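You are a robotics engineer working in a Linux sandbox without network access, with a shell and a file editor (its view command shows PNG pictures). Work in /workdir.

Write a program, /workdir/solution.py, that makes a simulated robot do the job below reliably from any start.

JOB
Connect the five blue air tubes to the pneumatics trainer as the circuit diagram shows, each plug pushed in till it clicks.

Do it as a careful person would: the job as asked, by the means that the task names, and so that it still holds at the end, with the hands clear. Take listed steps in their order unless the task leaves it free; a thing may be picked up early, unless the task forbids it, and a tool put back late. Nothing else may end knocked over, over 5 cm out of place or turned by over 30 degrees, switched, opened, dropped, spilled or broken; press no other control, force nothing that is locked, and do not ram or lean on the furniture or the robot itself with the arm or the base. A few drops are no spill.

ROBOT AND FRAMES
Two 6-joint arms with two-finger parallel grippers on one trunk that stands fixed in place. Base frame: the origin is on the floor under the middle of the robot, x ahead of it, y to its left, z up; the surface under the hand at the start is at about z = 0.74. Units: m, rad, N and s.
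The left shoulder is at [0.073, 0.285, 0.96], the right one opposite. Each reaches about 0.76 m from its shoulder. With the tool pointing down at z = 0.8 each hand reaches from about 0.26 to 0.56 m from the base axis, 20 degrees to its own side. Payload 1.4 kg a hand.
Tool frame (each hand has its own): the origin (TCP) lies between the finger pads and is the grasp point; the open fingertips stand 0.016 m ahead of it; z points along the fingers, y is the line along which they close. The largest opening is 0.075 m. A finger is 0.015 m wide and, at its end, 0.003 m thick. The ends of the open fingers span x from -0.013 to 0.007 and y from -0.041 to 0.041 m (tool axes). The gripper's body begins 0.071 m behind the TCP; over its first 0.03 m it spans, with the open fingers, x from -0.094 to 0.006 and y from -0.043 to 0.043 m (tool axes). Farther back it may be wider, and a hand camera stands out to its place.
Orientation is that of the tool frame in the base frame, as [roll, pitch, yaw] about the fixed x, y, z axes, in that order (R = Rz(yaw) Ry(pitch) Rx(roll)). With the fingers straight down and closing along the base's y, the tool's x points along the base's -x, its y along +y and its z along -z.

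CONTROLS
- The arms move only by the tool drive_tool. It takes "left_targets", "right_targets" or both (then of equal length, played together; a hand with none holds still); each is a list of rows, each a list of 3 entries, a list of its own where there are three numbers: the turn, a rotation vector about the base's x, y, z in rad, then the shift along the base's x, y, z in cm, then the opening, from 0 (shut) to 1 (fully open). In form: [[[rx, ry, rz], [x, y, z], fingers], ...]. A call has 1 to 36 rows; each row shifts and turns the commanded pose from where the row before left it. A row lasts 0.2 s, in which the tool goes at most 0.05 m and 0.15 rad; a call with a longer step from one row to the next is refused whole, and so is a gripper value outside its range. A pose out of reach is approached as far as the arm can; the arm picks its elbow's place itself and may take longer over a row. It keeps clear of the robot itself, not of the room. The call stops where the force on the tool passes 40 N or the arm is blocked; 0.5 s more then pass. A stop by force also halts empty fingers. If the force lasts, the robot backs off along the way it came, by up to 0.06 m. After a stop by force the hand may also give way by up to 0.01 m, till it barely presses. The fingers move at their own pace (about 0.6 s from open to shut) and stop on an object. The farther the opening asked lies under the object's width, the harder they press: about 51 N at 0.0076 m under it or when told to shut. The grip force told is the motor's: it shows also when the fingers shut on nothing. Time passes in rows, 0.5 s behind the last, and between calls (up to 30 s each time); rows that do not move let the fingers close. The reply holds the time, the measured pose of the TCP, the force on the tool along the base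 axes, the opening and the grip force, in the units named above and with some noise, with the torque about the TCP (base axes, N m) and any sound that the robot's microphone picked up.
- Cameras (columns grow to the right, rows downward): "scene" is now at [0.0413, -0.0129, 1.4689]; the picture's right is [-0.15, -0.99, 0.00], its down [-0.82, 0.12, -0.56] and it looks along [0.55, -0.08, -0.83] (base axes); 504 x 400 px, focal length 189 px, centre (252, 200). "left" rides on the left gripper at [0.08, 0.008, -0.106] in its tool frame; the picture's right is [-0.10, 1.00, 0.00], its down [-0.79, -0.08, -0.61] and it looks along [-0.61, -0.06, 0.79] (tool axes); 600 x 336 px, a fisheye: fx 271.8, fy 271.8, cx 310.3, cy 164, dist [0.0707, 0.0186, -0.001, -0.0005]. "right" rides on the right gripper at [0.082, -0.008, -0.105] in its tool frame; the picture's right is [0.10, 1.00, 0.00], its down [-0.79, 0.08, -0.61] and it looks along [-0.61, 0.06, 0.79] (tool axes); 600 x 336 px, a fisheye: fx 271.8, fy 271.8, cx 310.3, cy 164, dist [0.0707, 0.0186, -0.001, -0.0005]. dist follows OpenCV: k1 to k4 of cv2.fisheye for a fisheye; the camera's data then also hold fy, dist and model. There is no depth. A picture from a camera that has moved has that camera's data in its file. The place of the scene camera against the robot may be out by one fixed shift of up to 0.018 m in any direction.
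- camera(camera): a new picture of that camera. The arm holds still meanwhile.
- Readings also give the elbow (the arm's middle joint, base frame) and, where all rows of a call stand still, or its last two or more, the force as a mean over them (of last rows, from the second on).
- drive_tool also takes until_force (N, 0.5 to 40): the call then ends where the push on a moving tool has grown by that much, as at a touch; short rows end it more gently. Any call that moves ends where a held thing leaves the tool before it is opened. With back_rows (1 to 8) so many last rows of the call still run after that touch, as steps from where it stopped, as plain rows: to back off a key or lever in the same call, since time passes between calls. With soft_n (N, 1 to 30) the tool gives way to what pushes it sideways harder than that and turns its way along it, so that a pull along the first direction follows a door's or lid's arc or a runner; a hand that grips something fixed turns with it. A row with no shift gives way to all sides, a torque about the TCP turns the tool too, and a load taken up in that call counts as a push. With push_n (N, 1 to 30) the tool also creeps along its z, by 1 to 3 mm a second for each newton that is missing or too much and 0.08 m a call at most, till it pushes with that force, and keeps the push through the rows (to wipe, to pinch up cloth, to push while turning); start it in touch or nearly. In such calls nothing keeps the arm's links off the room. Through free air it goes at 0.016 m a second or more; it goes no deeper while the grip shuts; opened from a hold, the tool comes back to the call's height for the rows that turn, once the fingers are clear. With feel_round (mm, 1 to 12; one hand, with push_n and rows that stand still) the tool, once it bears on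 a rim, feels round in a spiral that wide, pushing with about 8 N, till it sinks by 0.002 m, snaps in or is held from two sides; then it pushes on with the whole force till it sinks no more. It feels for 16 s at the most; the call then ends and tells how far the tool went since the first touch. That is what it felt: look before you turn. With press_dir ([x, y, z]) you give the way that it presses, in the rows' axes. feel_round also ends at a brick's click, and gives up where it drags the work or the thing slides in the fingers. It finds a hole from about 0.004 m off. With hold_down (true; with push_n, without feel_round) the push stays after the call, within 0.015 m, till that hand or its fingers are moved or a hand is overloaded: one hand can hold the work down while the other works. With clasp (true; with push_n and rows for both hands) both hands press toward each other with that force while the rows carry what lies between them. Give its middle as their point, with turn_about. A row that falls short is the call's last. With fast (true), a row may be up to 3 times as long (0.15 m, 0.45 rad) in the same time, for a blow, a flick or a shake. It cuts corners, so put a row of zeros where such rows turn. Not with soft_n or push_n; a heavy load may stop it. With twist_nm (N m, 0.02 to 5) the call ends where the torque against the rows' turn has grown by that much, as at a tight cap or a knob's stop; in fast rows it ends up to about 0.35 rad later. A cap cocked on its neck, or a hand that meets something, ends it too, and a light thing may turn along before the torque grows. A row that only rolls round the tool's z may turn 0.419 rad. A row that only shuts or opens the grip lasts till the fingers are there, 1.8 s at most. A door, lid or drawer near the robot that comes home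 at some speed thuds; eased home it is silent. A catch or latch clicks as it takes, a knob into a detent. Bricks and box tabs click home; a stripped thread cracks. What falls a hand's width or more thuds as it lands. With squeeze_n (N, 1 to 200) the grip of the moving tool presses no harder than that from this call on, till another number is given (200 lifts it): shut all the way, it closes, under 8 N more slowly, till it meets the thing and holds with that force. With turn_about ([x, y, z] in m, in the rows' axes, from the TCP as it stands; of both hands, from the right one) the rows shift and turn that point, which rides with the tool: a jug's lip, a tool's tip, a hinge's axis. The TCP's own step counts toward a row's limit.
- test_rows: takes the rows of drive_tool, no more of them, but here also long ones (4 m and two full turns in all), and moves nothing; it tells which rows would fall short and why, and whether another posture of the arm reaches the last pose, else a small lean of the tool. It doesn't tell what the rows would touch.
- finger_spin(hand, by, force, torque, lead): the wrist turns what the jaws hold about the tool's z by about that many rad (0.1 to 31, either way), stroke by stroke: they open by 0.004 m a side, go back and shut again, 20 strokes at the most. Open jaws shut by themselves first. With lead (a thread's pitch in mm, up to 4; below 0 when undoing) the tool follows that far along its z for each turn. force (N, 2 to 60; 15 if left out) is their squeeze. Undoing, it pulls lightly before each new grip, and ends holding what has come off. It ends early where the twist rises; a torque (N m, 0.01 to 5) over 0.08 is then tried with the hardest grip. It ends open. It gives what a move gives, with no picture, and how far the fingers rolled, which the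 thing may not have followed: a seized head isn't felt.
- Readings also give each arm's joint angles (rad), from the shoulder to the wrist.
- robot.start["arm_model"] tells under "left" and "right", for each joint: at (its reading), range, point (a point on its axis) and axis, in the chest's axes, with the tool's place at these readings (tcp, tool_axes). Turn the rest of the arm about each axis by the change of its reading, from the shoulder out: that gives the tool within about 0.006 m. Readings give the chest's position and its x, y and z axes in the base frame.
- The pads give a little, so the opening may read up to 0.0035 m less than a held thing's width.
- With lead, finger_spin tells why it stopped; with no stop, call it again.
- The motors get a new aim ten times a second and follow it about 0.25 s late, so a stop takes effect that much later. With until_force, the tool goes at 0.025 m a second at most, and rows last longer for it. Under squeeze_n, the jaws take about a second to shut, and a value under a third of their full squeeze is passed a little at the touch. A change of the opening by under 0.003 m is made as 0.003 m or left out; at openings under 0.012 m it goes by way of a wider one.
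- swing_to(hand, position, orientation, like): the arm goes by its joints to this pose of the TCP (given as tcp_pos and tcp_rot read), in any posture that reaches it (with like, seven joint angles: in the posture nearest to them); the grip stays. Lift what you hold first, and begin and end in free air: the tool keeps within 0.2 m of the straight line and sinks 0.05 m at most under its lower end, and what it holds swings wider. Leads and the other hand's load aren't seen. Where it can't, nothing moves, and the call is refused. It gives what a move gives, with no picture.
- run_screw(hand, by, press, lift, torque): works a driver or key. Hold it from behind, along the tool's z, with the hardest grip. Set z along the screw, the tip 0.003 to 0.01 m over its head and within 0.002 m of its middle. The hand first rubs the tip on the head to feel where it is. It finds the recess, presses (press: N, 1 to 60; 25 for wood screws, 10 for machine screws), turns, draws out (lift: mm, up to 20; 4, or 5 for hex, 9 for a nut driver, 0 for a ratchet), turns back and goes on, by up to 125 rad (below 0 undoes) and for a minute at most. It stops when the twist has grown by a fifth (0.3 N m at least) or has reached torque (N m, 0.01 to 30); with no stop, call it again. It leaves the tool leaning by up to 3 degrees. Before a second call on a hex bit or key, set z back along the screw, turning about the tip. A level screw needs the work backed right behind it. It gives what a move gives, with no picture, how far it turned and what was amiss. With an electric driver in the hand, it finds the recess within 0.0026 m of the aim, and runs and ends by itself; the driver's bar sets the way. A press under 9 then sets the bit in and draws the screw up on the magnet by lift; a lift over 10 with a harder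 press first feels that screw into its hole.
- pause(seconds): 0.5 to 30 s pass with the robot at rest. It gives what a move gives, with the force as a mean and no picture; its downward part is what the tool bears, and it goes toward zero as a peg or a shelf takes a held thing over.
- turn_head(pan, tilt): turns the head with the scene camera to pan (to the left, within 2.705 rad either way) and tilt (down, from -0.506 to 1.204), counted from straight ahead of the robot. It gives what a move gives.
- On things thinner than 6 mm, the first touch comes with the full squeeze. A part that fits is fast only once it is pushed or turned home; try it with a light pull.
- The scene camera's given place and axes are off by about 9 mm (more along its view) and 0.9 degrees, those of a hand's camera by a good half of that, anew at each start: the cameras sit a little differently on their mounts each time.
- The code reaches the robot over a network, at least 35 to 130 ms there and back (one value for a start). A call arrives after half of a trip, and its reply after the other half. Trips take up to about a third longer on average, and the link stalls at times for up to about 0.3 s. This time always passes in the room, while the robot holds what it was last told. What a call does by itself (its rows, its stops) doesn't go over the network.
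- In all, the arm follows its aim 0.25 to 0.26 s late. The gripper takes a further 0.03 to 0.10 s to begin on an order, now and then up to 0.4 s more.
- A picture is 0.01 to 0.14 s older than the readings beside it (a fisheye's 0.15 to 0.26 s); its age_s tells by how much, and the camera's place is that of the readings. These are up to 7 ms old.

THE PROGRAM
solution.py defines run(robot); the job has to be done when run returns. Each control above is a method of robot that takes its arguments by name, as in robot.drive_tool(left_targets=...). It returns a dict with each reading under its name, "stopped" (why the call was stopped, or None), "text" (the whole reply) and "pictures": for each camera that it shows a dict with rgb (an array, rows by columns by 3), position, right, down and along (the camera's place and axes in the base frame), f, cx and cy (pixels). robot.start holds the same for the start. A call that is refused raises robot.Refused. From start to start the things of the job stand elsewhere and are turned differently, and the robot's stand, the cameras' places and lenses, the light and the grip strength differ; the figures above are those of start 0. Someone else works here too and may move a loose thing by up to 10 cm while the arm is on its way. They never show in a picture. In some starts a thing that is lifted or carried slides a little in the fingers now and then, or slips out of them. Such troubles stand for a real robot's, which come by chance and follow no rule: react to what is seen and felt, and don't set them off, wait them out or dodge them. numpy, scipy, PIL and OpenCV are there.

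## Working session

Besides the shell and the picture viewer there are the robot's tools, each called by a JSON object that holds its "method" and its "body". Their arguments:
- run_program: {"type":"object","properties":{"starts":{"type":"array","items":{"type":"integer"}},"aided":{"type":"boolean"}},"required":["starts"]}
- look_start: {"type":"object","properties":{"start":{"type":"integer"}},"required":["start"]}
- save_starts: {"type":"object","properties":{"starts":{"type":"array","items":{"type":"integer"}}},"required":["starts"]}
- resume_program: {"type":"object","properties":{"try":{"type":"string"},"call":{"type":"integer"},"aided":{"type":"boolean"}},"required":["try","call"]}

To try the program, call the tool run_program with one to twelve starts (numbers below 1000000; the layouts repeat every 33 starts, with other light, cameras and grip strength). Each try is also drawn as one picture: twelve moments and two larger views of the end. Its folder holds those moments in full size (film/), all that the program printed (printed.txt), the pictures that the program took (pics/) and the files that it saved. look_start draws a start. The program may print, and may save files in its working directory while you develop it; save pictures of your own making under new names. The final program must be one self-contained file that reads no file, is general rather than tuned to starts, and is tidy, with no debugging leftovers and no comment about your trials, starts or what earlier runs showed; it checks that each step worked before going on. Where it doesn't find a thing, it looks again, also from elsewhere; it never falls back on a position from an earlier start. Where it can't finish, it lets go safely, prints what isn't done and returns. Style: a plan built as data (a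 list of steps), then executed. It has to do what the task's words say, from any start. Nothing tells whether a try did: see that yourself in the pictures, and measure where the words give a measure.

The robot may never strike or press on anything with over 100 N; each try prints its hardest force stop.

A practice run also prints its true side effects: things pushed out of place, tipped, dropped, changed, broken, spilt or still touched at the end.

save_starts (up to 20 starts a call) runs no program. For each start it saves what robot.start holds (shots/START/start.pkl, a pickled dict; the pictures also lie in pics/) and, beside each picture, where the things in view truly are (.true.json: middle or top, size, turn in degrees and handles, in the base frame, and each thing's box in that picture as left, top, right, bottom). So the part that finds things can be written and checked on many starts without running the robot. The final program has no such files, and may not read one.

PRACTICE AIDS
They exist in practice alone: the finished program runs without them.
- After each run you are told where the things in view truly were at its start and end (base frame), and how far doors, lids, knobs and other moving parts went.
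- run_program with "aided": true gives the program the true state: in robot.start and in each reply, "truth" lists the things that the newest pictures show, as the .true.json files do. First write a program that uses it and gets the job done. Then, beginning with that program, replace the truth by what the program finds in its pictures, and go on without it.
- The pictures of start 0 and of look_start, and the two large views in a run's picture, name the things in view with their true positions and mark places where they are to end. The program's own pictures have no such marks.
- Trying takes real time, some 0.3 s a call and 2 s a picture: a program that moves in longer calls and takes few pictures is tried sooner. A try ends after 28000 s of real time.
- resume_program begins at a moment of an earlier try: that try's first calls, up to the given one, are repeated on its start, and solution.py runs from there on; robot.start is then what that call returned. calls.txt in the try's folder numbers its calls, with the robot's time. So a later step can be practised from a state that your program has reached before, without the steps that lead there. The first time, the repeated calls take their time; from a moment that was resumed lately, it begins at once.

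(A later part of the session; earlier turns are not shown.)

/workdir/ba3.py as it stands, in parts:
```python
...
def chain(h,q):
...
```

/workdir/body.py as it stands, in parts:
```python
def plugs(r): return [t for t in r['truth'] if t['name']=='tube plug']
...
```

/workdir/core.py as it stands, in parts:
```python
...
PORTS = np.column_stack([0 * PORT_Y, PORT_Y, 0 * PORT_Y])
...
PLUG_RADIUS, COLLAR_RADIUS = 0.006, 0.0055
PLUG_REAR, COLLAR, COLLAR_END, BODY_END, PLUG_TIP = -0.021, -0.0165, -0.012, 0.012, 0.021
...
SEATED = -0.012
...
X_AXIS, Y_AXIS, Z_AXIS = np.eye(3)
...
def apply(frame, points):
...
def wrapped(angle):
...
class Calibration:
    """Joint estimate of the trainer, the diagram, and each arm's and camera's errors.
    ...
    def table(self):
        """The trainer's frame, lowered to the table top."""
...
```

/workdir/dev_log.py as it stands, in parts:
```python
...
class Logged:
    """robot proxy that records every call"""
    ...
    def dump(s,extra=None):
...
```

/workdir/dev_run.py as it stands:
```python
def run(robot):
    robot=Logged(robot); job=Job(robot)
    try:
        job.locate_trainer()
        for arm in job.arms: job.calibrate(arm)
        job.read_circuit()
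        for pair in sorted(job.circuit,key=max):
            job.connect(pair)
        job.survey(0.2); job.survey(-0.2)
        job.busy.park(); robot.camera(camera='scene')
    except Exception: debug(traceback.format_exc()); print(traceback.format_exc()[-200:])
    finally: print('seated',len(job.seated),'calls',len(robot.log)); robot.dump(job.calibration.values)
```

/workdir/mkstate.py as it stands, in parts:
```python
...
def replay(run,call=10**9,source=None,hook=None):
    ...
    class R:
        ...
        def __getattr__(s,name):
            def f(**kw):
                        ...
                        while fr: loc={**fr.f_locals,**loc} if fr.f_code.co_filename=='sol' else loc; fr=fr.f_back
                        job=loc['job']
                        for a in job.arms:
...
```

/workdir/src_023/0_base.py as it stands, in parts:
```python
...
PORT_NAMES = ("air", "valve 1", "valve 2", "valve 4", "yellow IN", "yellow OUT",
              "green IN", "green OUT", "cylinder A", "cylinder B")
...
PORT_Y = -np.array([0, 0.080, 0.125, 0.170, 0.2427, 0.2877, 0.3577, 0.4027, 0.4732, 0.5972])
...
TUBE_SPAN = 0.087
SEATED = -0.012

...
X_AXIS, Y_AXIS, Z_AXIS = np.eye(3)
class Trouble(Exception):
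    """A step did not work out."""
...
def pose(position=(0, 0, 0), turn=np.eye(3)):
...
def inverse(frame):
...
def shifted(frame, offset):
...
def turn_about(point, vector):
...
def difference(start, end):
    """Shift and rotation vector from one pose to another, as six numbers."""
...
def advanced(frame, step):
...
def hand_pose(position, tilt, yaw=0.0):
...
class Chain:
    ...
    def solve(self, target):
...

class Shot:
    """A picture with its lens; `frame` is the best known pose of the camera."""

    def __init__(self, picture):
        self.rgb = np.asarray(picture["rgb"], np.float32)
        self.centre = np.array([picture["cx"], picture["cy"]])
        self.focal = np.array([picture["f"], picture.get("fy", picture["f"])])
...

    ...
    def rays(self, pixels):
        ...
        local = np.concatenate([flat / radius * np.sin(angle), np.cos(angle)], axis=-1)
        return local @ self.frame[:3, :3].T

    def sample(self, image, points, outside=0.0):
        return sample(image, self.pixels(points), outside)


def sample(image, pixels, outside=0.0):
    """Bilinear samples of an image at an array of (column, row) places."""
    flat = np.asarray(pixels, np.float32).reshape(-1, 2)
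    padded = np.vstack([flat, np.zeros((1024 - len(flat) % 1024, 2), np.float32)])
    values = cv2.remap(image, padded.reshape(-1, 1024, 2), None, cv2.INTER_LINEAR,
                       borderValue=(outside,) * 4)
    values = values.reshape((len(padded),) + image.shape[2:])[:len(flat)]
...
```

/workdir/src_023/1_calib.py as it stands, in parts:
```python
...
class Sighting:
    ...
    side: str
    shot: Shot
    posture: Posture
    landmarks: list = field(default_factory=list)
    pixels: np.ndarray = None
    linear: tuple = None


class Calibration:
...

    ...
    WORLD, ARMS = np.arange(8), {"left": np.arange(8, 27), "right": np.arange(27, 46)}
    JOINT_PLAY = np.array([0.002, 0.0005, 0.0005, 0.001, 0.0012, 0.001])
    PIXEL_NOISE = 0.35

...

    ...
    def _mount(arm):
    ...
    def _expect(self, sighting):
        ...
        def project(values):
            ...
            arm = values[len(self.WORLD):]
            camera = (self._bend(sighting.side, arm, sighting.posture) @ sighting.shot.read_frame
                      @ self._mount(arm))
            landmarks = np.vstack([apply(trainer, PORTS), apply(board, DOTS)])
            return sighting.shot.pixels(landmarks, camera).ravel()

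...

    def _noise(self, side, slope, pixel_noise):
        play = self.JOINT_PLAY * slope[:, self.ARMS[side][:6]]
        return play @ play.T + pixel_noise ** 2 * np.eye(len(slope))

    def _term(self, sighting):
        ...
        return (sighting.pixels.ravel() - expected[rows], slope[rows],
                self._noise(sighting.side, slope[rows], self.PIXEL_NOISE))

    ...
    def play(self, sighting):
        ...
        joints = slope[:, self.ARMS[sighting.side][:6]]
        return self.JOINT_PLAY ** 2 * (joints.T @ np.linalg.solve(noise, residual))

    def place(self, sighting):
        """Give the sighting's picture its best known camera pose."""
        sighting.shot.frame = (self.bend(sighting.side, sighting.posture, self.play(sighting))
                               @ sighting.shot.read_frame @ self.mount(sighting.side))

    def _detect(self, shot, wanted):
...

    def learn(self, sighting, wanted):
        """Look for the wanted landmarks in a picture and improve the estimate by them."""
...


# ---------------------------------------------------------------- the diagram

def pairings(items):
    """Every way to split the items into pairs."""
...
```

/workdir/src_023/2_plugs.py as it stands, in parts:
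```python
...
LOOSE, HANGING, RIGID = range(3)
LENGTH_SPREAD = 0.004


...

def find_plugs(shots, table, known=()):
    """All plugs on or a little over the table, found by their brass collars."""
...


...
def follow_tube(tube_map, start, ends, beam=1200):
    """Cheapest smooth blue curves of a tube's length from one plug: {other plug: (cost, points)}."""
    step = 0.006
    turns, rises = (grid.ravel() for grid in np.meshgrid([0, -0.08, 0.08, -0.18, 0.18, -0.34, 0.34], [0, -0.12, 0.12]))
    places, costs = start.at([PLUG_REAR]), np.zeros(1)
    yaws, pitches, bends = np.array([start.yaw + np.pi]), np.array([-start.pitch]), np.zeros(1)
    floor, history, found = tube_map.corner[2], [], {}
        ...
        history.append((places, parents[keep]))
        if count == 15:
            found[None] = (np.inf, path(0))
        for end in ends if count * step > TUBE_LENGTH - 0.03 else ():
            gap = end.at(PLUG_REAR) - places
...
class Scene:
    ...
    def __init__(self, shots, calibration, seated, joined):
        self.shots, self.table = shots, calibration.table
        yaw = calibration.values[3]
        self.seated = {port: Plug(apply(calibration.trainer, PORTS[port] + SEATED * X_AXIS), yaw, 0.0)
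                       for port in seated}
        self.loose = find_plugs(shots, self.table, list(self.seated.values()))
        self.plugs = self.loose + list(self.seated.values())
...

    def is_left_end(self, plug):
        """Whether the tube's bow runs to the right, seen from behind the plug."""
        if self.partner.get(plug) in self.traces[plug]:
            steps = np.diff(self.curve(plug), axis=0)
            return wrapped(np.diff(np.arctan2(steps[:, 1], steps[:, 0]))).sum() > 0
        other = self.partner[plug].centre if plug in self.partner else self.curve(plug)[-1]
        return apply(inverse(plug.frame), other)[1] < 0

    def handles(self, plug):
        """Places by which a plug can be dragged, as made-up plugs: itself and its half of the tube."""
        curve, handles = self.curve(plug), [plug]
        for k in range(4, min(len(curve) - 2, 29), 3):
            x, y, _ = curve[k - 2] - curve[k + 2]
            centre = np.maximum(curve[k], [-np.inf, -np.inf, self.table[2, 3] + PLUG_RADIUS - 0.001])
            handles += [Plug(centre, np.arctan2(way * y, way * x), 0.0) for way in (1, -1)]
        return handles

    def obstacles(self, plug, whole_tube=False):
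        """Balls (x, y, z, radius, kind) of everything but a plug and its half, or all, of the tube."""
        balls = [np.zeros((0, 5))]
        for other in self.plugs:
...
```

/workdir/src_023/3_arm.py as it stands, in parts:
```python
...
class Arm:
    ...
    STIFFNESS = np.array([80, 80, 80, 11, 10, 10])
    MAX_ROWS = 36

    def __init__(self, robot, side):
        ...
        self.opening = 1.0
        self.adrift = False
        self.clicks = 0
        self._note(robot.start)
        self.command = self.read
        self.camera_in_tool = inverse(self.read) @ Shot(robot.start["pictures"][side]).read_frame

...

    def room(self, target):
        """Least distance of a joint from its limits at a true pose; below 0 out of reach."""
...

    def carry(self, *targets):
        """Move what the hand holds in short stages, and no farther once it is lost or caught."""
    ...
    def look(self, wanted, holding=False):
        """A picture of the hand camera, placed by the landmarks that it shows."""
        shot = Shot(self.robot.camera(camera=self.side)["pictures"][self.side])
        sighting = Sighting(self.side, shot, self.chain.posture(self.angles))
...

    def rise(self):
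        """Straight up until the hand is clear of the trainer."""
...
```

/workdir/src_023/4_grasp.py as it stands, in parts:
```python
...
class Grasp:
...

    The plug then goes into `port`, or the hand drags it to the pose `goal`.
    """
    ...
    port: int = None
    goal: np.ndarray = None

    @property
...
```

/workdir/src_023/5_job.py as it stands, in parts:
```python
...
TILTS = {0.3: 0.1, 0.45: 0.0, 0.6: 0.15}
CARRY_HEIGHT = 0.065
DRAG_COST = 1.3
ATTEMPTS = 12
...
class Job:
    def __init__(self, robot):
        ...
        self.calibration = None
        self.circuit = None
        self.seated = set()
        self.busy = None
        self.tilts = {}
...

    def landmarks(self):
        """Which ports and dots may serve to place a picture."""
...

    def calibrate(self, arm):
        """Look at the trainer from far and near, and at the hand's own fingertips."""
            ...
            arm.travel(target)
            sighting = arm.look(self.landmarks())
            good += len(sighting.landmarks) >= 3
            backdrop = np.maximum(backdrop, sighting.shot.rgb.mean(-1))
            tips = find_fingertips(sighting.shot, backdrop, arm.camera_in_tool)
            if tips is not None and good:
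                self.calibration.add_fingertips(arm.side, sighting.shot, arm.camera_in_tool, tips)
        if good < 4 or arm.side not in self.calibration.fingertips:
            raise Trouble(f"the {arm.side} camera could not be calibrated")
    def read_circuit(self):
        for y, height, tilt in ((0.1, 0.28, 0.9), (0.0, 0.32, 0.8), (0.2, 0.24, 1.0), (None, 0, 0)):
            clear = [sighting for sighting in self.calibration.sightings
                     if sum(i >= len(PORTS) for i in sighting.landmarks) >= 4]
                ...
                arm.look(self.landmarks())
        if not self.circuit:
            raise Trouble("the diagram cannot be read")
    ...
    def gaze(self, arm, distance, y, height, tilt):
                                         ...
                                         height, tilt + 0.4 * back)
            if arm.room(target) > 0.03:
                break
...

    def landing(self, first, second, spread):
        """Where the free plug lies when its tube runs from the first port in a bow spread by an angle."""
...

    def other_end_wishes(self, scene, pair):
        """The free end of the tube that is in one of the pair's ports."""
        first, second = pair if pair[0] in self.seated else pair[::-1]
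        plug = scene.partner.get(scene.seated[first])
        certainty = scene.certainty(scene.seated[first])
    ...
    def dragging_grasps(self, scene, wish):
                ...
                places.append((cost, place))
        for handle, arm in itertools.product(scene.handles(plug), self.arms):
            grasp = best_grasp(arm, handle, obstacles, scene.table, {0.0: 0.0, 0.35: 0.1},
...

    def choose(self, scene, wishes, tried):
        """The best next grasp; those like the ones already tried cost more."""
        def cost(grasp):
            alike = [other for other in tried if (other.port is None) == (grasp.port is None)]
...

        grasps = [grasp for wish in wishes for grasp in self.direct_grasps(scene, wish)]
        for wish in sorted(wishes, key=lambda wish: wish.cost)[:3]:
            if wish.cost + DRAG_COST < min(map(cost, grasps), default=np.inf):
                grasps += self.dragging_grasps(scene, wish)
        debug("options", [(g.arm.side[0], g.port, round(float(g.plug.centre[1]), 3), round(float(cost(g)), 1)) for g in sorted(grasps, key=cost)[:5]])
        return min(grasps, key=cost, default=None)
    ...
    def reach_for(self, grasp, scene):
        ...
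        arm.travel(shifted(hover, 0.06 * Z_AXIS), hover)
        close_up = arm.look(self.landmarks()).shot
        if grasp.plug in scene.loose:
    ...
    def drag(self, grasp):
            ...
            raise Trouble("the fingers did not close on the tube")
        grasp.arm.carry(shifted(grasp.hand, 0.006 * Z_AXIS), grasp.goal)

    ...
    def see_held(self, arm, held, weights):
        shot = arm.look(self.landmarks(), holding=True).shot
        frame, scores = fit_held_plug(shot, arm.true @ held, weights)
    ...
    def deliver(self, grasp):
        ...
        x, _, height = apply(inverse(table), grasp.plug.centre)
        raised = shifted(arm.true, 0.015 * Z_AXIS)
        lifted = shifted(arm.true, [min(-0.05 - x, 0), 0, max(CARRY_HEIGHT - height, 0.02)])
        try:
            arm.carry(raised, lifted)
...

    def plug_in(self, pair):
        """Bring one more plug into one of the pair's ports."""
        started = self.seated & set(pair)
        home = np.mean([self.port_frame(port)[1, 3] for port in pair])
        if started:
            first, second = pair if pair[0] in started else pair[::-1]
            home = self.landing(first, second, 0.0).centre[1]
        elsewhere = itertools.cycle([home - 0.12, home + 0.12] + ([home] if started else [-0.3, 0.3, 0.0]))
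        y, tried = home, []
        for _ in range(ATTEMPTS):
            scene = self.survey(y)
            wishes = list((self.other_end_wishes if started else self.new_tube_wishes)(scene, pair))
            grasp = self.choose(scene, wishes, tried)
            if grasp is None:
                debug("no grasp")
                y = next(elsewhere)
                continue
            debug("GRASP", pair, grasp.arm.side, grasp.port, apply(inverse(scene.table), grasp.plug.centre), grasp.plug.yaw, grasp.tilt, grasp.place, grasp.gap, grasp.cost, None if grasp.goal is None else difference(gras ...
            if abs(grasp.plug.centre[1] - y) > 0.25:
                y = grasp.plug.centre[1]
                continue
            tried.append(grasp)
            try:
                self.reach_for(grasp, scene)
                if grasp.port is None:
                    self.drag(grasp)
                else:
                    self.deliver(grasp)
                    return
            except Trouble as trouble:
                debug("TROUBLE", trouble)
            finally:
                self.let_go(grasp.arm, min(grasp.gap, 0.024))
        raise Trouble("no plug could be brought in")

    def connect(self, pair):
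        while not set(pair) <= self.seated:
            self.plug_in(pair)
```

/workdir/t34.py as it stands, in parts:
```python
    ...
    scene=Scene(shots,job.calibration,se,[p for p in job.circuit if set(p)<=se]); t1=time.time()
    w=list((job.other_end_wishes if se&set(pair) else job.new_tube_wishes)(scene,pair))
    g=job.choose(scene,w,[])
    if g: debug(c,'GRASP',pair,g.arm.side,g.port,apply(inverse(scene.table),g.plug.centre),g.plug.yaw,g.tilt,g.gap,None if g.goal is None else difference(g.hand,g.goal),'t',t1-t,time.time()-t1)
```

```bash
cd /workdir; python3 - <<'E'
import re
def sub(path,old,new,count=1):
    s=open(path).read(); assert s.count(old)>=1,(path,old[:60]); assert count!=1 or s.count(old)==1,(path,old[:60],s.count(old)); open(path,'w').write(s.replace(old,new))
# ---- base: Camera / Shot
p='src/0_base.py'
sub(p,'''class Shot:
    """A picture with its lens; `frame` is the best known pose of the camera."""

    def __init__(self, picture):
        self.rgb = np.asarray(picture["rgb"], np.float32)
        self.centre''','''class Camera:
    """The lens of one picture and its pose: as read, and as best known (`frame`)."""

    def __init__(self, picture):
        self.centre''')
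sub(p,'''        return local @ self.frame[:3, :3].T

    def sample''','''        return local @ self.frame[:3, :3].T


class Shot(Camera):
    """A picture; one of a hand camera also gets its sighting and colour layers."""

    def __init__(self, picture):
        super().__init__(picture)
        self.rgb = np.asarray(picture["rgb"], np.float32)
        self.sighting = self.layers = None

    def sample''')
# ---- calibration
p='src/1_calib.py'
sub(p,'''    shot: Shot
    posture: Posture
    landmarks: list = field(default_factory=list)
    pixels: np.ndarray = None
''','''    camera: Camera
    posture: Posture
    landmarks: list = field(default_factory=list)
    pixels: np.ndarray = None
    slack: np.ndarray = None
''')
sub(p,'''    JOINT_PLAY = np.array([0.002, 0.0005, 0.0005, 0.001, 0.0012, 0.001])
''','''    USUAL_SLACK = np.array([0.002, 0.0005, 0.0005, 0.001, 0.0012, 0.001])
    RARE_SLACK = np.array([0.005, 0.002, 0.002, 0.012, 0.006, 0.004])
''')
sub(p,"@ sighting.shot.read_frame\n                      @ self._mount(arm))","@ sighting.camera.read_frame\n                      @ self._mount(arm))")
sub(p,"return sighting.shot.pixels(landmarks, camera)","return sighting.camera.pixels(landmarks, camera)")
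sub(p,'''    def _noise(self, side, slope, pixel_noise):
        play = self.JOINT_PLAY * slope''','''    def _noise(self, side, slope, slack, pixel_noise):
        play = slack * slope''')
sub(p,"self._noise(sighting.side, slope[rows], self.PIXEL_NOISE)","self._noise(sighting.side, slope[rows], sighting.slack, self.PIXEL_NOISE)")
sub(p,"return self.JOINT_PLAY ** 2","return sighting.slack ** 2")
sub(p,'''    def place(self, sighting):
        """Give the sighting's picture its best known camera pose."""
        sighting.shot.frame = (self.bend(sighting.side, sighting.posture, self.play(sighting))
                               @ sighting.shot.read_frame @ self.mount(sighting.side))
''','''    def place(self, shot):
        """Give a picture its best known camera pose."""
        side, posture = shot.sighting.side, shot.sighting.posture
        shot.frame = self.bend(side, posture, self.play(shot.sighting)) @ shot.read_frame @ self.mount(side)
''')
s=open(p).read(); a=s.index('    def learn(self'); b=s.index('\n\n# ---------------------------------------------------------------- the diagram')
s=s[:a]+'''    def learn(self, shot, wanted):
        """Look for the wanted landmarks in a picture and improve the estimate by them."""
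        sighting, values, covariance, earlier = shot.sighting, self.values, self.covariance, self.sightings
        familiar = sum(other.side == sighting.side for other in earlier) >= 4
        for pixel_noise in (0.6,) if familiar else (1.5, 0.6):
            self.place(shot)
            found, odds = self._detect(shot, wanted)
            expected, slope = self._expect(sighting)
            expected = (expected + slope @ (values - self.values)).reshape(-1, 2)
            matches = []
            for slack, surprise in ((self.USUAL_SLACK, 0), (self.RARE_SLACK, 4)):
                spread = slope @ covariance @ slope.T + self._noise(sighting.side, slope, slack, pixel_noise)
                gain, pairs = associate(expected, spread, found, odds)
                matches.append((gain - surprise, pairs, slack))
            gain, pairs, sighting.slack = max(matches, key=lambda match: match[0])
            if gain < (5 if familiar else 25):
                self.values, self.covariance, self.sightings = values, covariance, earlier
                sighting.landmarks = []
                break
            sighting.landmarks = [i for i, _ in pairs]
            sighting.pixels = found[[j for _, j in pairs]]
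            self.sightings = earlier + [sighting]
            self._solve()
        self.place(shot)
        if sighting.landmarks and sighting.slack is self.RARE_SLACK: debug("RARE", len(pairs), self.play(sighting) * 1e3)
'''+s[b:]
open(p,'w').write(s)
# ---- arm
p='src/3_arm.py'
sub(p,"        self.adrift = False\n        self.clicks = 0","        self.clicks = 0")
sub(p,"inverse(self.read) @ Shot(robot.start","inverse(self.read) @ Camera(robot.start")
s=open(p).read(); a=s.index('    def room(self'); b=s.index('    def carry(self')
s=s[:a]+'''    def room(self, target, elbow=0.3):
        """Least distance of a joint from its limits at a true pose; below 0 out of reach.

        The elbow counts as at its limit when it is bent by the given angle.
        """
        angles, error = self.chain.solve(inverse(self._bend(self.chain.solve(target)[0])) @ target)
        low, high = self.chain.limits.T
        margins = np.minimum(angles - np.r_[low[:2], elbow, low[3:]], high - angles)
        return margins.min() if error < 5e-4 else -1 - error

    def glide(self, *commands, stride=0.045, rest=0, ease=False):
        """Straight moves through commanded poses, then rows at rest; tells whether all ran."""
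        poses = [self.command]
        for command in commands:
            start, step = poses[-1], difference(poses[-1], command)
            count = int(max(np.linalg.norm(step[:3]) / stride, np.linalg.norm(step[3:]) / 0.145)) + 1
            poses += [advanced(start, step * (k + 1) / count) for k in range(count)]
        if ease:
            poses[-1:] = [advanced(poses[-2], share * difference(*poses[-2:])) for share in (0.6, 0.9, 1)]
        poses += poses[-1:] * rest
        steps = [difference(start, end) for start, end in zip(poses, poses[1:])]
        rows = [[step[3:].tolist(), (100 * step[:3]).tolist(), self.opening] for step in steps]
        for first in range(0, len(rows), self.MAX_ROWS):
            batch = rows[first:first + self.MAX_ROWS]
            reply = self.robot.drive_tool(**{f"{self.side}_targets": batch})
            self._note(reply)
            self.command = self.read if reply["stopped"] else poses[first + len(batch)]
            if reply["stopped"]:
                debug("stopped", self.side, reply["stopped"])
                return False
        return True

    def travel(self, *targets, stride=0.035):
        """Move through true poses in free air and come to rest gently.

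        A miss beyond what friction explains means that the command is not where it is thought to be.
        """
        reads = [self.to_read(target) for target in targets]
        for _ in range(5):
            if self.glide(*reads, stride=stride, rest=1, ease=True):
                miss = difference(reads[-1], self.read)
                excess = miss - np.clip(miss, -self.FRICTION_MISS, self.FRICTION_MISS)
                self.command = advanced(self.command, 0.7 * excess)
                if (abs(excess) < self.FRICTION_MISS).all():
                    return
                debug("resync", miss * 1e3)
            reads = reads[-1:]
        raise Trouble(f"the {self.side} hand does not get where it should")

'''+s[b:]
s=s.replace("    MAX_ROWS = 36\n","    FRICTION_MISS = np.repeat([0.004, 0.02], 3)\n    MAX_ROWS = 36\n")
a=s.index('        shot = Shot(self.robot.camera'); b=s.index('    def rise(self')
s=s[:a]+'''        picture = self.robot.camera(camera=self.side)["pictures"][self.side]
        shot = Shot(picture)
        shot.sighting = Sighting(self.side, Camera(picture), self.chain.posture(self.angles))
        self.calibration.learn(shot, wanted)
        self.play = self.calibration.play(shot.sighting)
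        free = gripper_mask(shot, self.camera_in_tool @ self.calibration.mount(self.side), self.gap)
        shot.layers = colour_layers(shot, self.calibration.table, free)
        if holding:
            shot.layers[..., SEEN] = 1
        return shot

'''+s[b:]
open(p,'w').write(s)
E
cat viz.py; ls /tmp/sc_*
```

```text
from core import *
def topview(shots,table,P=(),paths=(),M=None,y0=0.1,y1=-0.75,step=0.001):
    pts=plane_grid(table@pose([0,0,0.003]),(-0.36,0.02),(y1,y0),step)
    if M is not None:
        im=np.max([M.measure(pts+[0,0,h]) for h in np.arange(0,0.05,0.004)],0); im=np.dstack([im*200]*3)
    else:
        w=[s.sample(s.layers[...,3].copy(),pts)/np.linalg.norm(pts-s.frame[:3,3],axis=-1)**6 for s in shots]; k=np.argmax(w,0)
        im=np.take_along_axis(np.array([s.sample(s.rgb,pts) for s in shots]),k[None,...,None],0)[0]
    im=np.ascontiguousarray(np.clip(im,0,255).astype(np.uint8)[::-1,::-1])
    def px(p):
        q=apply(inverse(table),p); return np.round(np.stack([(y0-q[...,1])/step-1,(0.02-q[...,0])/step-1],-1)).astype(np.int32)
    cols=[(255,0,0),(0,255,0),(255,255,0),(255,0,255),(0,255,255),(255,128,0),(255,255,255)]
    for i,c in enumerate(paths): cv2.polylines(im,[px(c)],False,cols[i%7],1)
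    for i,p in enumerate(P):
        a,b=px(p.at([-0.021,0.021])); cv2.line(im,a,b,(255,60,60),1); cv2.putText(im,f'{i}:{p.score*100:.0f}z{(p.centre[2]-table[2,3])*1e3:.0f}',b+[-20,-3-10*(i%2)],0,0.35,(255,255,255))
    return im
/tmp/sc_022_start5.pkl
/tmp/sc_022_start9.pkl
/tmp/sc_023_start19.pkl
/tmp/sc_023_start25.pkl
/tmp/sc_023_start3.pkl
```

```bash
cd /workdir; export OMP_NUM_THREADS=1 OPENBLAS_NUM_THREADS=1; cat > ed.py <<'E'
def sub(path,old,new):
    s=open(path).read(); assert s.count(old)==1,(path,old[:60],s.count(old)); open(path,'w').write(s.replace(old,new))
def between(path,start,end,new):
    s=open(path).read(); assert s.count(start)==1,(start,s.count(start)); a=s.index(start); b=s.index(end,a) if end else len(s); open(path,'w').write(s[:a]+new+s[b:])
E
python3 - <<'E'
from ed import *
p='src/2_plugs.py'
sub(p,'''    """Cheapest smooth blue curves of a tube's length from one plug: {other plug: (cost, points)}."""
''','''    """Cheapest smooth blue curves of a tube's length from one plug: {other plug: (cost, points)}.

    Under the key None is the curve that stays on blue the longest, wherever it ends.
    """
''')
sub(p,'''        if count == 15:
            found[None] = (np.inf, path(0))
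''','''        if count >= 8 and costs[0] - 0.65 * count < found.get(None, (np.inf,))[0]:
            found[None] = (costs[0] - 0.65 * count, path(0))
''')
sub(p,'''def find_plugs(shots, table, known=()):''','''def seat_of(calibration, port):
    """A plug as it sits in a port."""
    return Plug(apply(calibration.trainer, PORTS[port] + SEATED * X_AXIS), calibration.values[3], 0.0)


def has_come_out(shots, seat):
    """Whether the pictures show the seat empty, or its plug standing out."""
    def merit(candidates, stage):
        return plug_scores(shots, candidates, 2.6 - 1.4 * stage) @ [0.3, 0.5, 0.2]

    start = np.r_[seat.centre, seat.yaw, seat.pitch]
    best = best_near(merit, start, [0.005, 0.001, 0.001, 0.03, 0.03])
    score, views = merit(best[None], 0.5)[0], sum(shot.sample(shot.layers, seat.at(COLLAR))[SEEN] for shot in shots)
    debug("seat", seat.centre[1], (seat.centre - best[:3]) * 1e3, score, views)
    return views > 1.5 and (score < 0.2 or (score > 0.45 and (seat.centre - best[:3]) @ seat.axis > 0.005))


def find_plugs(shots, table, known=()):''')
sub(p,'''        yaw = calibration.values[3]
        self.seated = {port: Plug(apply(calibration.trainer, PORTS[port] + SEATED * X_AXIS), yaw, 0.0)
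                       for port in seated}
''','''        self.seated = {port: seat_of(calibration, port) for port in seated}
''')
between(p,'    def is_left_end(self','    def obstacles(self','''    def is_left_end(self, plug):
        """Whether the tube's bow runs to the right, seen from behind the plug."""
        if plug in self.partner and self.partner[plug] not in self.traces[plug]:
            return apply(inverse(plug.frame), self.partner[plug].centre)[1] < 0
        steps = np.diff(self.curve(plug), axis=0)
        return wrapped(np.diff(np.arctan2(steps[:, 1], steps[:, 0]))).sum() > 0

    def handles(self, plug, near, far):
        """Places to hold a plug's tube between two lengths of it, as made-up plugs.

        Each comes with its length, and the yaw in which the tube runs on from there.
        """
        curve = self.curve(plug)
        for k in range(round(near / TRACE_STEP), min(len(curve) - 2, round(far / TRACE_STEP)), 3):
            x, y, _ = curve[k + 2] - curve[k - 2]
            centre = np.maximum(curve[k], [-np.inf, -np.inf, self.table[2, 3] + PLUG_RADIUS - 0.001])
            for way in (1, -1):
                yield Plug(centre, np.arctan2(way * y, way * x), 0.0), k * TRACE_STEP, np.arctan2(y, x)

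''')
sub(p,"LENGTH_SPREAD = 0.004\n","TRACE_STEP, LENGTH_SPREAD = 0.006, 0.004\n")
sub(p,"    step = 0.006\n    turns","    step = TRACE_STEP\n    turns")
E
./build.sh dev_log.py dev_run.py; cat > t39.py <<'E'
import sys,pickle,types,core
from core import *
rows=[]
for run in sys.argv[1:]:
    start,rec=pickle.load(open(f'/tmp/sc_{run}.pkl','rb'))
    cal=Calibration(np.zeros(3),None)
    for c,shots,v,se,pair,b in rec[:16]:
        cal.values=v; y=np.mean([s.frame[1,3] for s in shots])
        for port in range(10):
            s=seat_of(cal,port)
            if abs(s.centre[1]-y)<0.3:
                core.debug=lambda *a:rows.append((run,c,port,port in se,s.centre[1]-y,*a[2],a[3],a[4])); has_come_out(shots,s)
A=np.array([r[3:] for r in rows]); np.set_printoptions(precision=2,suppress=True,linewidth=200)
for flag in (1,0):
    k=(A[:,0]==flag)&(A[:,6]>1.5); print(flag,k.sum(),(A[:,0]==flag).sum()); print(np.percentile(A[k][:,2:6],[0,1,10,50,90,99,100],axis=0).T)
for r in rows:
    if r[9]>1.5 and (r[3] and (r[8]<0.4 or r[5]>3) or not r[3] and r[8]>0.2): print(r[:4],np.array(r[4:]))
E
python3 t39.py 022_start5 022_start9 023_start19 023_start25 023_start3
```

```text
1 202 242
[[-6.13 -4.87 -3.61 -1.49  0.81  4.53  4.91]
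 [-4.75 -4.67 -2.38 -0.26  1.38  3.85  4.13]
 [-5.54 -4.26 -1.69  0.89  3.52  4.53  5.17]
 [ 0.21  0.37  0.63  0.69  0.74  0.76  0.77]]
0 250 310
[[-61.85 -28.92 -15.93   3.06  10.98  25.05  27.21]
 [-10.06  -8.29  -4.05  -0.17   4.39   9.77  19.02]
 [-10.97  -8.66  -3.8    0.49   4.08   8.67  11.7 ]
 [ -0.     0.01   0.02   0.07   0.29   0.37   0.39]]
('022_start5', 45, 4, False) [ -0.22 -15.57  -1.22  -0.84   0.37   3.  ]
('022_start5', 74, 4, False) [ -0.21 -14.95   1.49  -1.47   0.39   3.  ]
('022_start5', 103, 5, False) [ -0.07 -13.61  -3.32  -0.76   0.34   2.  ]
('022_start5', 155, 1, True) [ 0.25  3.05  4.13 -2.52  0.64  3.  ]
('022_start5', 155, 5, False) [  0.04 -10.46  -0.45  -1.25   0.25   2.  ]
('022_start5', 155, 6, True) [-0.03  4.53  0.9  -4.26  0.55  3.  ]
('022_start5', 195, 5, False) [ -0.09 -14.56  -2.38   1.54   0.29   2.  ]
('022_start5', 206, 5, False) [  0.19 -14.8    0.74  -0.77   0.27   3.  ]
('022_start5', 250, 4, False) [ -0.04 -16.86   1.07   4.56   0.27   2.  ]
('022_start5', 250, 5, False) [ -0.08 -15.73  -2.27   1.4    0.29   2.  ]
('022_start5', 286, 4, False) [ -0.2  -16.12   2.53  -0.41   0.37   2.  ]
('022_start9', 45, 4, False) [ -0.21 -16.73   1.08  -0.5    0.24   3.  ]
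('022_start9', 77, 4, False) [ -0.21 -14.42   1.87  -2.47   0.28   3.  ]
('022_start9', 111, 5, False) [ -0.07 -11.78  -2.74  -1.59   0.29   2.  ]
('022_start9', 142, 4, False) [ -0.08 -15.38   3.43  -0.57   0.32   4.  ]
('022_start9', 194, 4, False) [ -0.06 -17.6    3.96   2.79   0.31   2.  ]
('022_start9', 217, 4, False) [ -0.06 -13.3   -2.37   0.53   0.35   2.  ]
('022_start9', 274, 5, False) [ -0.09 -13.35  -3.18  -0.5    0.31   2.  ]
('022_start9', 318, 5, False) [  0.29 -16.85  -3.94   0.28   0.33   3.  ]
('022_start9', 394, 0, True) [ 0.03  4.19  0.56 -4.44  0.72  2.  ]
('023_start19', 45, 4, False) [ -0.21 -16.77   0.81  -1.11   0.28   3.  ]
('023_start19', 82, 4, False) [ -0.21 -16.6    1.06   2.51   0.28   3.  ]
('023_start19', 117, 4, False) [ -0.05 -20.43   4.47   5.46   0.3    2.  ]
('023_start19', 117, 5, False) [ -0.1  -16.58  -2.12   3.9    0.22   3.  ]
('023_start19', 153, 4, False) [  0.02 -13.26   1.28  -1.71   0.29   2.  ]
('023_start19', 256, 5, False) [ -0.01 -16.92   3.6    0.18   0.39   2.  ]
('023_start19', 292, 5, False) [  0.09 -13.83   2.54   0.05   0.32   3.  ]
('023_start25', 45, 0, False) [  0.03 -13.34   3.67  -3.44   0.32   2.17]
('023_start25', 45, 4, False) [ -0.22 -15.31  -0.1   -1.75   0.27   3.  ]
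('023_start25', 82, 4, False) [ -0.17 -18.54   0.48   5.55   0.37   3.  ]
('023_start25', 122, 5, False) [ -0.09 -14.55  -1.14   0.29   0.25   3.  ]
('023_start25', 196, 5, False) [ -0.06 -15.15  -2.04   0.99   0.33   2.  ]
('023_start25', 232, 5, False) [ -0.09 -16.1   -2.17   2.83   0.33   2.  ]
('023_start25', 256, 2, True) [ 0.08  4.91  1.12 -2.56  0.56  2.  ]
('023_start25', 256, 3, True) [ 0.03  4.65 -0.82 -1.84  0.6   1.78]
('023_start25', 256, 5, False) [ -0.09 -12.4   -4.51   1.05   0.23   2.62]
('023_start25', 296, 2, True) [ 0.19 -1.69  0.35 -0.99  0.36  3.  ]
('023_start25', 296, 3, True) [ 0.14 -3.61  1.38  0.29  0.39  3.  ]
('023_start25', 296, 4, True) [ 0.07 -4.76 -0.45  2.31  0.37  2.82]
('023_start25', 296, 6, True) [-0.04 -3.17 -0.48 -5.54  0.21  2.  ]
('023_start25', 548, 2, True) [ 0.28  3.39  3.85 -4.15  0.63  3.  ]
('023_start3', 45, 0, False) [  0.03 -13.72   3.14  -1.5    0.26   2.  ]
('023_start3', 45, 4, False) [ -0.22 -16.21  -1.43   1.32   0.32   3.  ]
('023_start3', 82, 4, False) [ -0.17 -15.17   0.86  -1.41   0.31   3.  ]
('023_start3', 122, 4, False) [ -0.06 -15.46   1.44   1.62   0.31   2.  ]
('023_start3', 159, 5, False) [ -0.06 -14.62  -0.24   1.74   0.27   2.  ]
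('023_start3', 180, 5, False) [ -0.06 -13.14  -1.81  -0.52   0.29   2.  ]
('023_start3', 198, 4, False) [ -0.12 -15.29  -0.65   1.03   0.37   2.31]
('023_start3', 206, 5, False) [ -0.06 -19.28   5.31   3.79   0.37   2.  ]
('023_start3', 224, 4, False) [ -0.12 -15.49  -0.54  -0.     0.35   2.  ]
('023_start3', 232, 5, False) [ -0.06 -16.8    4.03   1.88   0.32   2.  ]
('023_start3', 258, 5, False) [ -0.06 -16.67   4.7    1.57   0.32   2.  ]
```

```bash
cd /workdir; export OMP_NUM_THREADS=1 OPENBLAS_NUM_THREADS=1; python3 - <<'E'
from ed import *
p='src/2_plugs.py'
between(p,'def has_come_out(','def find_plugs(','''def has_come_out(shots, seat):
    """Whether the pictures show the seat empty, or its plug standing out."""
    offsets = np.array(list(itertools.product(np.arange(-0.012, 0.0031, 0.0005), np.arange(-2, 3) * 0.001, [0])))
    candidates = np.c_[apply(seat.frame, offsets), np.tile([seat.yaw, 0], (len(offsets), 1))]
    scores = plug_scores(shots, candidates, 2.0) @ [0.3, 0.4, 0.3]
    views = sum(shot.sample(shot.layers, seat.at(COLLAR))[SEEN] for shot in shots)
    debug("seat", seat.centre[1], -offsets[scores.argmax()] * 1e3, scores.max(), views)
    return views > 1.5 and (scores.max() < 0.25 or (scores.max() > 0.45 and offsets[scores.argmax(), 0] < -0.0045))


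''')
sub('src/0_base.py','SEATED = -0.012','SEATED = -0.011')
E
./build.sh dev_log.py dev_run.py; python3 t39.py 022_start5 022_start9 023_start19 023_start25 023_start3
```

```text
1 199 242
[[-2.5  -2.01 -1.   -0.    1.    2.    2.5 ]
 [-2.   -2.   -1.    0.    2.    2.    2.  ]
 [ 0.   -0.   -0.    0.    0.    0.    0.  ]
 [ 0.19  0.39  0.59  0.69  0.75  0.78  0.78]]
0 245 310
[[-3.   -3.    1.    9.5  12.   12.   12.  ]
 [-2.   -2.   -2.    0.    2.    2.    2.  ]
 [ 0.    0.    0.    0.   -0.   -0.    0.  ]
 [-0.01 -0.01  0.    0.03  0.07  0.09  0.16]]
('023_start25', 296, 2, True) [ 0.19 -2.   -0.   -0.    0.37  3.  ]
('023_start25', 296, 4, True) [ 0.07 -0.5   2.   -0.    0.39  2.34]
('023_start25', 296, 6, True) [-0.04 -2.5  -0.   -0.    0.19  2.  ]
```

```bash
cd /workdir; export OMP_NUM_THREADS=1 OPENBLAS_NUM_THREADS=1; python3 - <<'E'
from ed import *
p='src/2_plugs.py'
sub(p,'''    debug("seat", seat.centre[1], -offsets[scores.argmax()] * 1e3, scores.max(), views)
''','''    if views > 1.5 and (scores.max() < 0.35 or offsets[scores.argmax(), 0] < -0.003): debug("SEAT", seat.centre[1], -offsets[scores.argmax()] * 1e3, scores.max(), views)
''')
sub(p,"scores.max() < 0.25 or","scores.max() < 0.16 or")
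p='src/4_grasp.py'
sub(p,"The plug then goes into `port`, or the hand drags it to the pose `goal`.","The plug then goes into `port`, or the hand drags it through the poses of `way`.")
sub(p,"    goal: np.ndarray = None\n","    way: list = None\n")
p='src/5_job.py'
sub(p,"        self.circuit = None\n        self.seated","        self.circuit = None\n        self.diagram_shots = []\n        self.seated")
sub(p,'''            sighting = arm.look(self.landmarks())
            good += len(sighting.landmarks) >= 3
            backdrop = np.maximum(backdrop, sighting.shot.rgb.mean(-1))
            tips = find_fingertips(sighting.shot, backdrop, arm.camera_in_tool)
            if tips is not None and good:
                self.calibration.add_fingertips(arm.side, sighting.shot, arm.camera_in_tool, tips)
''','''            shot = self.study(arm)
            good += len(shot.sighting.landmarks) >= 3
            backdrop = np.maximum(backdrop, shot.rgb.mean(-1))
            tips = find_fingertips(shot, backdrop, arm.camera_in_tool)
            if tips is not None and good:
                self.calibration.add_fingertips(arm.side, shot, arm.camera_in_tool, tips)
''')
sub(p,'''    def calibrate(self, arm):''','''    def study(self, arm):
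        """A picture of the trainer; it is kept if it shows the diagram."""
        shot = arm.look(self.landmarks())
        if sum(landmark >= len(PORTS) for landmark in shot.sighting.landmarks) >= 4:
            self.diagram_shots.append(shot)
        return shot

    def calibrate(self, arm):''')
between(p,'            clear = [sighting for','        if not self.circuit:','''            for shot in self.diagram_shots:
                self.calibration.place(shot)
            self.circuit = read_diagram(self.diagram_shots, self.calibration.board)
            if self.circuit or y is None:
                break
            for arm in self.arms:
                self.use(arm)
                arm.travel(self.before_trainer(0.12, y * arm.sign, height, tilt))
                self.study(arm)
''')
between(p,'            if arm.room(target) > 0.03:','    def landing(','''            if arm.room(target, elbow=0.7) > 0.05:
                break
        arm.travel(target)
        return arm.look(self.landmarks())

    def look_around(self, y):
        """Pictures of the table about a base y; a port that twice shows no plug home counts as free."""
        arm = self.arm_for(y)
        self.use(arm)
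        arm.rise()
        outermost = self.port_frame(0 if arm.sign > 0 else -1)[1, 3] * arm.sign - 0.04
        outward = np.clip(arm.sign * y, 0.0, max(outermost, 0.1))
        doubtful = {port for port in self.seated if abs(self.port_frame(port)[1, 3] - y) < 0.3}
        for shift in (0.0, 0.03):
            shots = [self.gaze(arm, distance, (outward + aside + shift) * arm.sign, height, tilt)
                     for distance, aside, height, tilt in SURVEY_VIEWS]
            doubtful = {port for port in doubtful if has_come_out(shots, seat_of(self.calibration, port))}
            if not doubtful:
                break
        if doubtful: debug("CAME OUT", doubtful)
        self.seated -= doubtful
        return shots

    def survey(self, y):
        shots = self.look_around(y)
        scene = Scene(shots, self.calibration, self.seated, [pair for pair in self.circuit if self.is_done(pair)])
        debug_scene(scene)
        return scene

    def inspect(self):
        """Look at every port once more."""
        for port in (7, 2):
            self.look_around(self.port_frame(port)[1, 3])

    # ------------------------------------------------------------ choosing

    def tilts_at(self, arm, port):
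        """The tilts with which an arm can push a plug into a port, with their costs."""
        if (arm, port) not in self.tilts:
            rooms = {tilt: arm.room(self.port_frame(port) @ hand_pose([-0.022, 0, 0.011], tilt), elbow=0.6)
                     for tilt in TILTS}
            self.tilts[arm, port] = {tilt: TILTS[tilt] + 4 * max(0.4 - room, 0)
                                     for tilt, room in rooms.items() if room > 0.12}
        return self.tilts[arm, port]

''')
sub(p,"CARRY_HEIGHT = 0.065\n","""DRAG_TILTS = {0.0: 0.0, 0.35: 0.1}
SURVEY_VIEWS = ((0.12, 0.07, 0.17, 0.05), (0.23, 0.09, 0.18, -0.1),
                (0.23, -0.08, 0.18, -0.1), (0.12, -0.06, 0.17, 0.05))
CARRY_HEIGHT = 0.065
""")
sub(p,'''    def landmarks(self):''','''    def is_done(self, pair):
        return set(pair) <= self.seated

    def landmarks(self):''')
sub(p,'''    def other_end_wishes(self, scene, pair):
        """The free end of the tube that is in one of the pair's ports."""
        first, second = pair if pair[0] in self.seated else pair[::-1]
''','''    def other_end_wishes(self, scene, first, second):
        """The free end of the tube that is in the first port."""
''')
between(p,'        for handle, arm in itertools.product(scene.handles(plug)','    def choose(','''        handles = [plug] + [handle for handle, _, _ in scene.handles(plug, 0.024, 0.174)]
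        for handle, arm in itertools.product(handles, self.arms):
            grasp = best_grasp(arm, handle, obstacles, scene.table, DRAG_TILTS, [-0.01 * (handle is plug)])
            if grasp is None:
                continue
            goals = []
            for cost, place in places:
                turn = turn_about(plug.centre, wrapped(place.yaw - plug.yaw) * Z_AXIS)
                goal = shifted(turn @ grasp.hand, (place.centre - plug.centre) * [1, 1, 0] + 0.004 * Z_AXIS)
                goals.append((cost + drag_cost(grasp.hand, goal, obstacles), goal))
            for cost, goal in sorted(goals, key=lambda entry: entry[0])[:5]:
                if arm.room(goal) > 0.02:
                    grasp.way = [shifted(grasp.hand, 0.006 * Z_AXIS), goal]
                    grasp.cost += wish.cost + cost + 14 * np.linalg.norm(handle.centre - plug.centre)
                    yield grasp
                    break

    def fetching_grasps(self, scene, first, second):
        """Grasps on the middle of the first port's tube that lift its unseen end and lay it in a bow."""
        plug, side = scene.seated[first], np.sign(PORT_Y[second] - PORT_Y[first])
        obstacles, lift = scene.obstacles(plug), np.array([0.04, 0, 0.11])
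        for (handle, length, heading), arm in itertools.product(scene.handles(plug, 0.14, 0.23), self.arms):
            grasp = best_grasp(arm, handle, obstacles, scene.table, DRAG_TILTS, [0.0])
            place = apply(scene.table, [-0.19, PORT_Y[first] + side * (length - 0.14), PLUG_RADIUS + 0.002])
            for slant in (0.0, 0.3, 0.6) if grasp else ():
                turn = turn_about(handle.centre, wrapped(side * (np.pi / 2 + slant) - heading) * Z_AXIS)
                goal = shifted(turn @ grasp.hand, place - handle.centre)
                way = [shifted(grasp.hand, lift), shifted(goal, lift), goal]
                if min(map(arm.room, way)) > 0.02:
                    grasp.way = way
                    grasp.cost += 2 * slant + 15 * abs(length - 0.19) + 3 * Grasp(arm, Plug(place, side * np.pi / 2, 0.0)).hindrance(obstacles, scene.table) * 50
                    yield grasp
                    break

''')
sub(p,'''    def choose(self, scene, wishes, tried):
        """The best next grasp; those like the ones already tried cost more."""
''','''    def choose(self, scene, pair, tried, may_fetch):
        """The best next grasp for a pair of ports; those like the ones already tried cost more."""
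''')
sub(p,'''        grasps = [grasp for wish in wishes for grasp in self.direct_grasps(scene, wish)]
''','''        started = pair[0] in self.seated
        wishes = list(self.other_end_wishes(scene, *pair) if started else self.new_tube_wishes(scene, pair))
        grasps = [grasp for wish in wishes for grasp in self.direct_grasps(scene, wish)]
''')
sub(p,'''        debug("options"''','''        if started and may_fetch and not grasps:
            grasps += self.fetching_grasps(scene, *pair)
        debug("options"''')
sub(p,"close_up = arm.look(self.landmarks()).shot","close_up = arm.look(self.landmarks())")
sub(p,"shot = arm.look(self.landmarks(), holding=True).shot","shot = arm.look(self.landmarks(), holding=True)")
sub(p,"grasp.arm.carry(shifted(grasp.hand, 0.006 * Z_AXIS), grasp.goal)","grasp.arm.carry(*grasp.way)")
sub(p,'''        raised = shifted(arm.true, 0.015 * Z_AXIS)
        lifted = shifted(arm.true, [min(-0.05 - x, 0), 0, max(CARRY_HEIGHT - height, 0.02)])
''','''        raised = shifted(arm.true, 0.015 * Z_AXIS if height < 0.035 else -0.025 * grasp.plug.axis)
        lifted = shifted(arm.true, [min(-0.05 - x, 0), 0, max(CARRY_HEIGHT - height, 0.02)])
''')
between(p,'    def plug_in(self',None,'''    def plug_in(self, pair):
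        """Bring one more plug into one of the pair's ports."""
        started = self.seated & set(pair)
        pair = sorted(pair, key=lambda port: port not in started)
        home = self.landing(*pair, 0.0).centre[1] if started else apply(self.trainer, PORTS[pair].mean(0))[1]
        elsewhere = itertools.cycle([home - 0.08, home + 0.08] + ([home] if started else [-0.3, 0.3, 0.0]))
        y, tried, misses = home, [], 0
        for _ in range(ATTEMPTS):
            scene = self.survey(y)
            if self.seated & set(pair) != started:
                return
            grasp = self.choose(scene, pair, tried, may_fetch=misses > 0)
            if grasp is None:
                debug("no grasp")
                y, misses = next(elsewhere), misses + 1
                continue
            debug("GRASP", pair, grasp.arm.side, grasp.port, apply(inverse(scene.table), grasp.plug.centre), grasp.plug.yaw, grasp.tilt, grasp.place, grasp.gap, grasp.cost, grasp.way and (len(grasp.way), difference(grasp.hand, grasp.way[-1]).round(2)))
            if abs(grasp.plug.centre[1] - y) > 0.25:
                y = grasp.plug.centre[1]
                continue
            tried.append(grasp)
            try:
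                self.reach_for(grasp, scene)
                if grasp.port is not None:
                    return self.deliver(grasp)
                self.drag(grasp)
            except Trouble as trouble:
                debug("TROUBLE", trouble)
                continue
            finally:
                self.let_go(grasp.arm, min(grasp.gap, 0.024))
        raise Trouble("no plug could be brought in")

    def connect(self, pair):
        for _ in range(5):
            if self.is_done(pair):
                return
            self.plug_in(pair)
        if not self.is_done(pair):
            raise Trouble("the plugs do not stay in")
''')
open('src/6_plan.py','w').write('''

# ---------------------------------------------------------------- the plan

ROUNDS = 3


@dataclass
class Step:
    name: str
    action: callable
    arguments: tuple = ()


def describe(pair):
    return " to ".join(PORT_NAMES[port] for port in pair)


def preparing_steps(job):
    return ([Step("find the trainer", job.locate_trainer)]
            + [Step(f"calibrate the {arm.side} camera", job.calibrate, (arm,)) for arm in job.arms]
            + [Step("read the diagram", job.read_circuit)])


def connecting_steps(job):
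    """The missing tubes from left to right, a short one before a long one that spans it."""
    return ([Step(f"connect {describe(pair)}", job.connect, (pair,)) for pair in sorted(job.missing(), key=max)]
            + [Step("inspect the plugs", job.inspect)])


def leaving_steps(job):
    return [Step(f"clear the {arm.side} hand", arm.park) for arm in job.arms]


def execute(step, robot):
    """Carry out one step; tells whether it worked."""
    try:
        step.action(*step.arguments)
    except (Trouble, robot.Refused, np.linalg.LinAlgError) as reason:
        print(f"Could not {step.name}: {reason}")
        return False
    return True


def run(robot):
    job = Job(robot)
    debug_job(job)
    prepared = all(execute(step, robot) for step in preparing_steps(job))
    for _ in range(ROUNDS):
        if prepared and job.missing():
            for step in connecting_steps(job):
                execute(step, robot)
    for step in leaving_steps(job):
        execute(step, robot)
    if not prepared:
        print("Not done: no tube is connected.")
    elif job.missing():
        print("Not done:", ", ".join(map(describe, job.missing())))
    else:
        print("All five tubes are connected.")
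''')
sub(p,'''    def landmarks(self):''','''    def missing(self):
        return [pair for pair in self.circuit if not self.is_done(pair)]

    def landmarks(self):''')
open('src/9_debug.py','a').write('''JOB=None
def debug_job(job):
    global JOB
    JOB=job
''')
open('dev_run.py','w').write('''
_run=run
def run(robot):
    robot=Logged(robot)
    try: _run(robot); robot.camera(camera='scene')
    except Exception: debug(traceback.format_exc()); print(traceback.format_exc()[-200:])
    finally: print('calls',len(robot.log)); robot.dump(JOB.calibration.values)
''')
E
sed -i "s/job=loc\['job'\]/job=getattr(m,'JOB',None) or loc['job']/" mkstate.py
python3 - <<'E'
from ed import *
p='src/5_job.py'
sub(p,'''            place = apply(scene.table, [-0.19, PORT_Y[first] + side * (length - 0.14), PLUG_RADIUS + 0.002])
''','''            place = apply(scene.table, [-0.19, PORT_Y[first] + side * (length - 0.14), PLUG_RADIUS + 0.002])
            cost = 15 * abs(length - 0.19) + crowding(Plug(place, side * np.pi / 2, 0.0), obstacles, scene.table)
''')
sub(p,"grasp.cost += 2 * slant + 15 * abs(length - 0.19) + 3 * Grasp(arm, Plug(place, side * np.pi / 2, 0.0)).hindrance(obstacles, scene.table) * 50","grasp.cost += cost + 2 * slant")
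sub('t34.py',"    w=list((job.other_end_wishes if se&set(pair) else job.new_tube_wishes)(scene,pair))\n    g=job.choose(scene,w,[])","    g=job.choose(scene,sorted(pair,key=lambda p:p not in se),[],True)")
sub('t34.py',"None if g.goal is None else difference(g.hand,g.goal)","g.way and (len(g.way),difference(g.hand,g.way[-1]).round(2))")
E
./build.sh dev_log.py dev_run.py; python3 t34.py 023_start19 419 459 467 475; python3 t34.py 023_start3 180 198 206 224;  python3 tv.py 023_start19 459 419
```

```text
options [('r', 7, -0.194, 3.2)]
419 GRASP (7, 9) right 7 [-0.138 -0.399  0.01 ] 0.051 0.45 0.024 None t 2.5799 0.0442
certainty 0.0
options [('r', None, -0.393, 1.3), ('r', None, -0.393, 1.5), ('r', None, -0.393, 1.6), ('r', None, -0.394, 1.8), ('r', None, -0.394, 2.1)]
459 GRASP (7, 9) right None [-0.223 -0.599  0.05 ] -0.0021 0.0 0.03 (3, array([ 0.03,  0.05, -0.04,  0.  ,  0.  , -1.57])) t 2.4239 0.3018
certainty 0.0
options [('r', None, -0.394, 1.3), ('r', None, -0.394, 1.5), ('r', None, -0.394, 1.6), ('r', None, -0.394, 1.8), ('r', None, -0.394, 2.1)]
467 GRASP (7, 9) right None [-0.223 -0.599  0.05 ] -0.002 0.0 0.03 (3, array([ 0.03,  0.05, -0.04, -0.  ,  0.  , -1.57])) t 2.3085 0.305
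certainty 0.0
options [('r', None, -0.392, 1.3), ('r', None, -0.392, 1.5), ('r', None, -0.392, 1.6), ('r', None, -0.392, 1.8), ('r', None, -0.392, 2.1)]
475 GRASP (7, 9) right None [-0.223 -0.597  0.054] -0.002 0.0 0.03 (3, array([ 0.03,  0.05, -0.05, -0.  , -0.  , -1.57])) t 2.4426 0.3222
certainty 0.0
options [('l', None, 0.144, 1.3), ('l', None, 0.144, 1.3), ('r', None, 0.144, 1.4), ('l', None, 0.157, 1.5), ('l', None, 0.127, 1.6)]
180 GRASP (3, 4) left None [-0.208 -0.161  0.008] -2.1439 0.0 0.03 (3, array([ 0.02, -0.06,  0.  , -0.  ,  0.  ,  0.57])) t 2.6429 0.4253
certainty 0.0
options [('l', None, 0.144, 1.3), ('l', None, 0.144, 1.3), ('r', None, 0.144, 1.4), ('l', None, 0.156, 1.5), ('l', None, 0.127, 1.6)]
198 GRASP (3, 4) left None [-0.208 -0.161  0.009] -2.1119 0.0 0.03 (3, array([ 0.02, -0.06, -0.  ,  0.  , -0.  ,  0.54])) t 2.5654 0.4603
certainty 0.0
options [('l', None, 0.144, 1.3), ('l', None, 0.144, 1.3), ('r', None, 0.144, 1.4), ('l', None, 0.157, 1.5), ('l', None, 0.128, 1.6)]
206 GRASP (3, 4) left None [-0.206 -0.161  0.005] -2.1547 0.0 0.03 (3, array([ 0.02, -0.06,  0.  ,  0.  ,  0.  ,  0.58])) t 2.7288 0.4539
certainty 0.0
options [('l', None, 0.144, 1.3), ('l', None, 0.144, 1.3), ('r', None, 0.144, 1.4), ('l', None, 0.156, 1.5), ('l', None, 0.128, 1.6)]
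224 GRASP (3, 4) left None [-0.209 -0.161  0.014] -2.2079 0.0 0.03 (3, array([ 0.02, -0.06, -0.01,  0.  ,  0.  ,  0.64])) t 2.6064 0.4884
419 pairs [(1, 2), (3, 7), (4, 5), (6, 8)] {}
459 pairs [(0, 1), (2, 6), (3, 4), (5, 7)] {}
```

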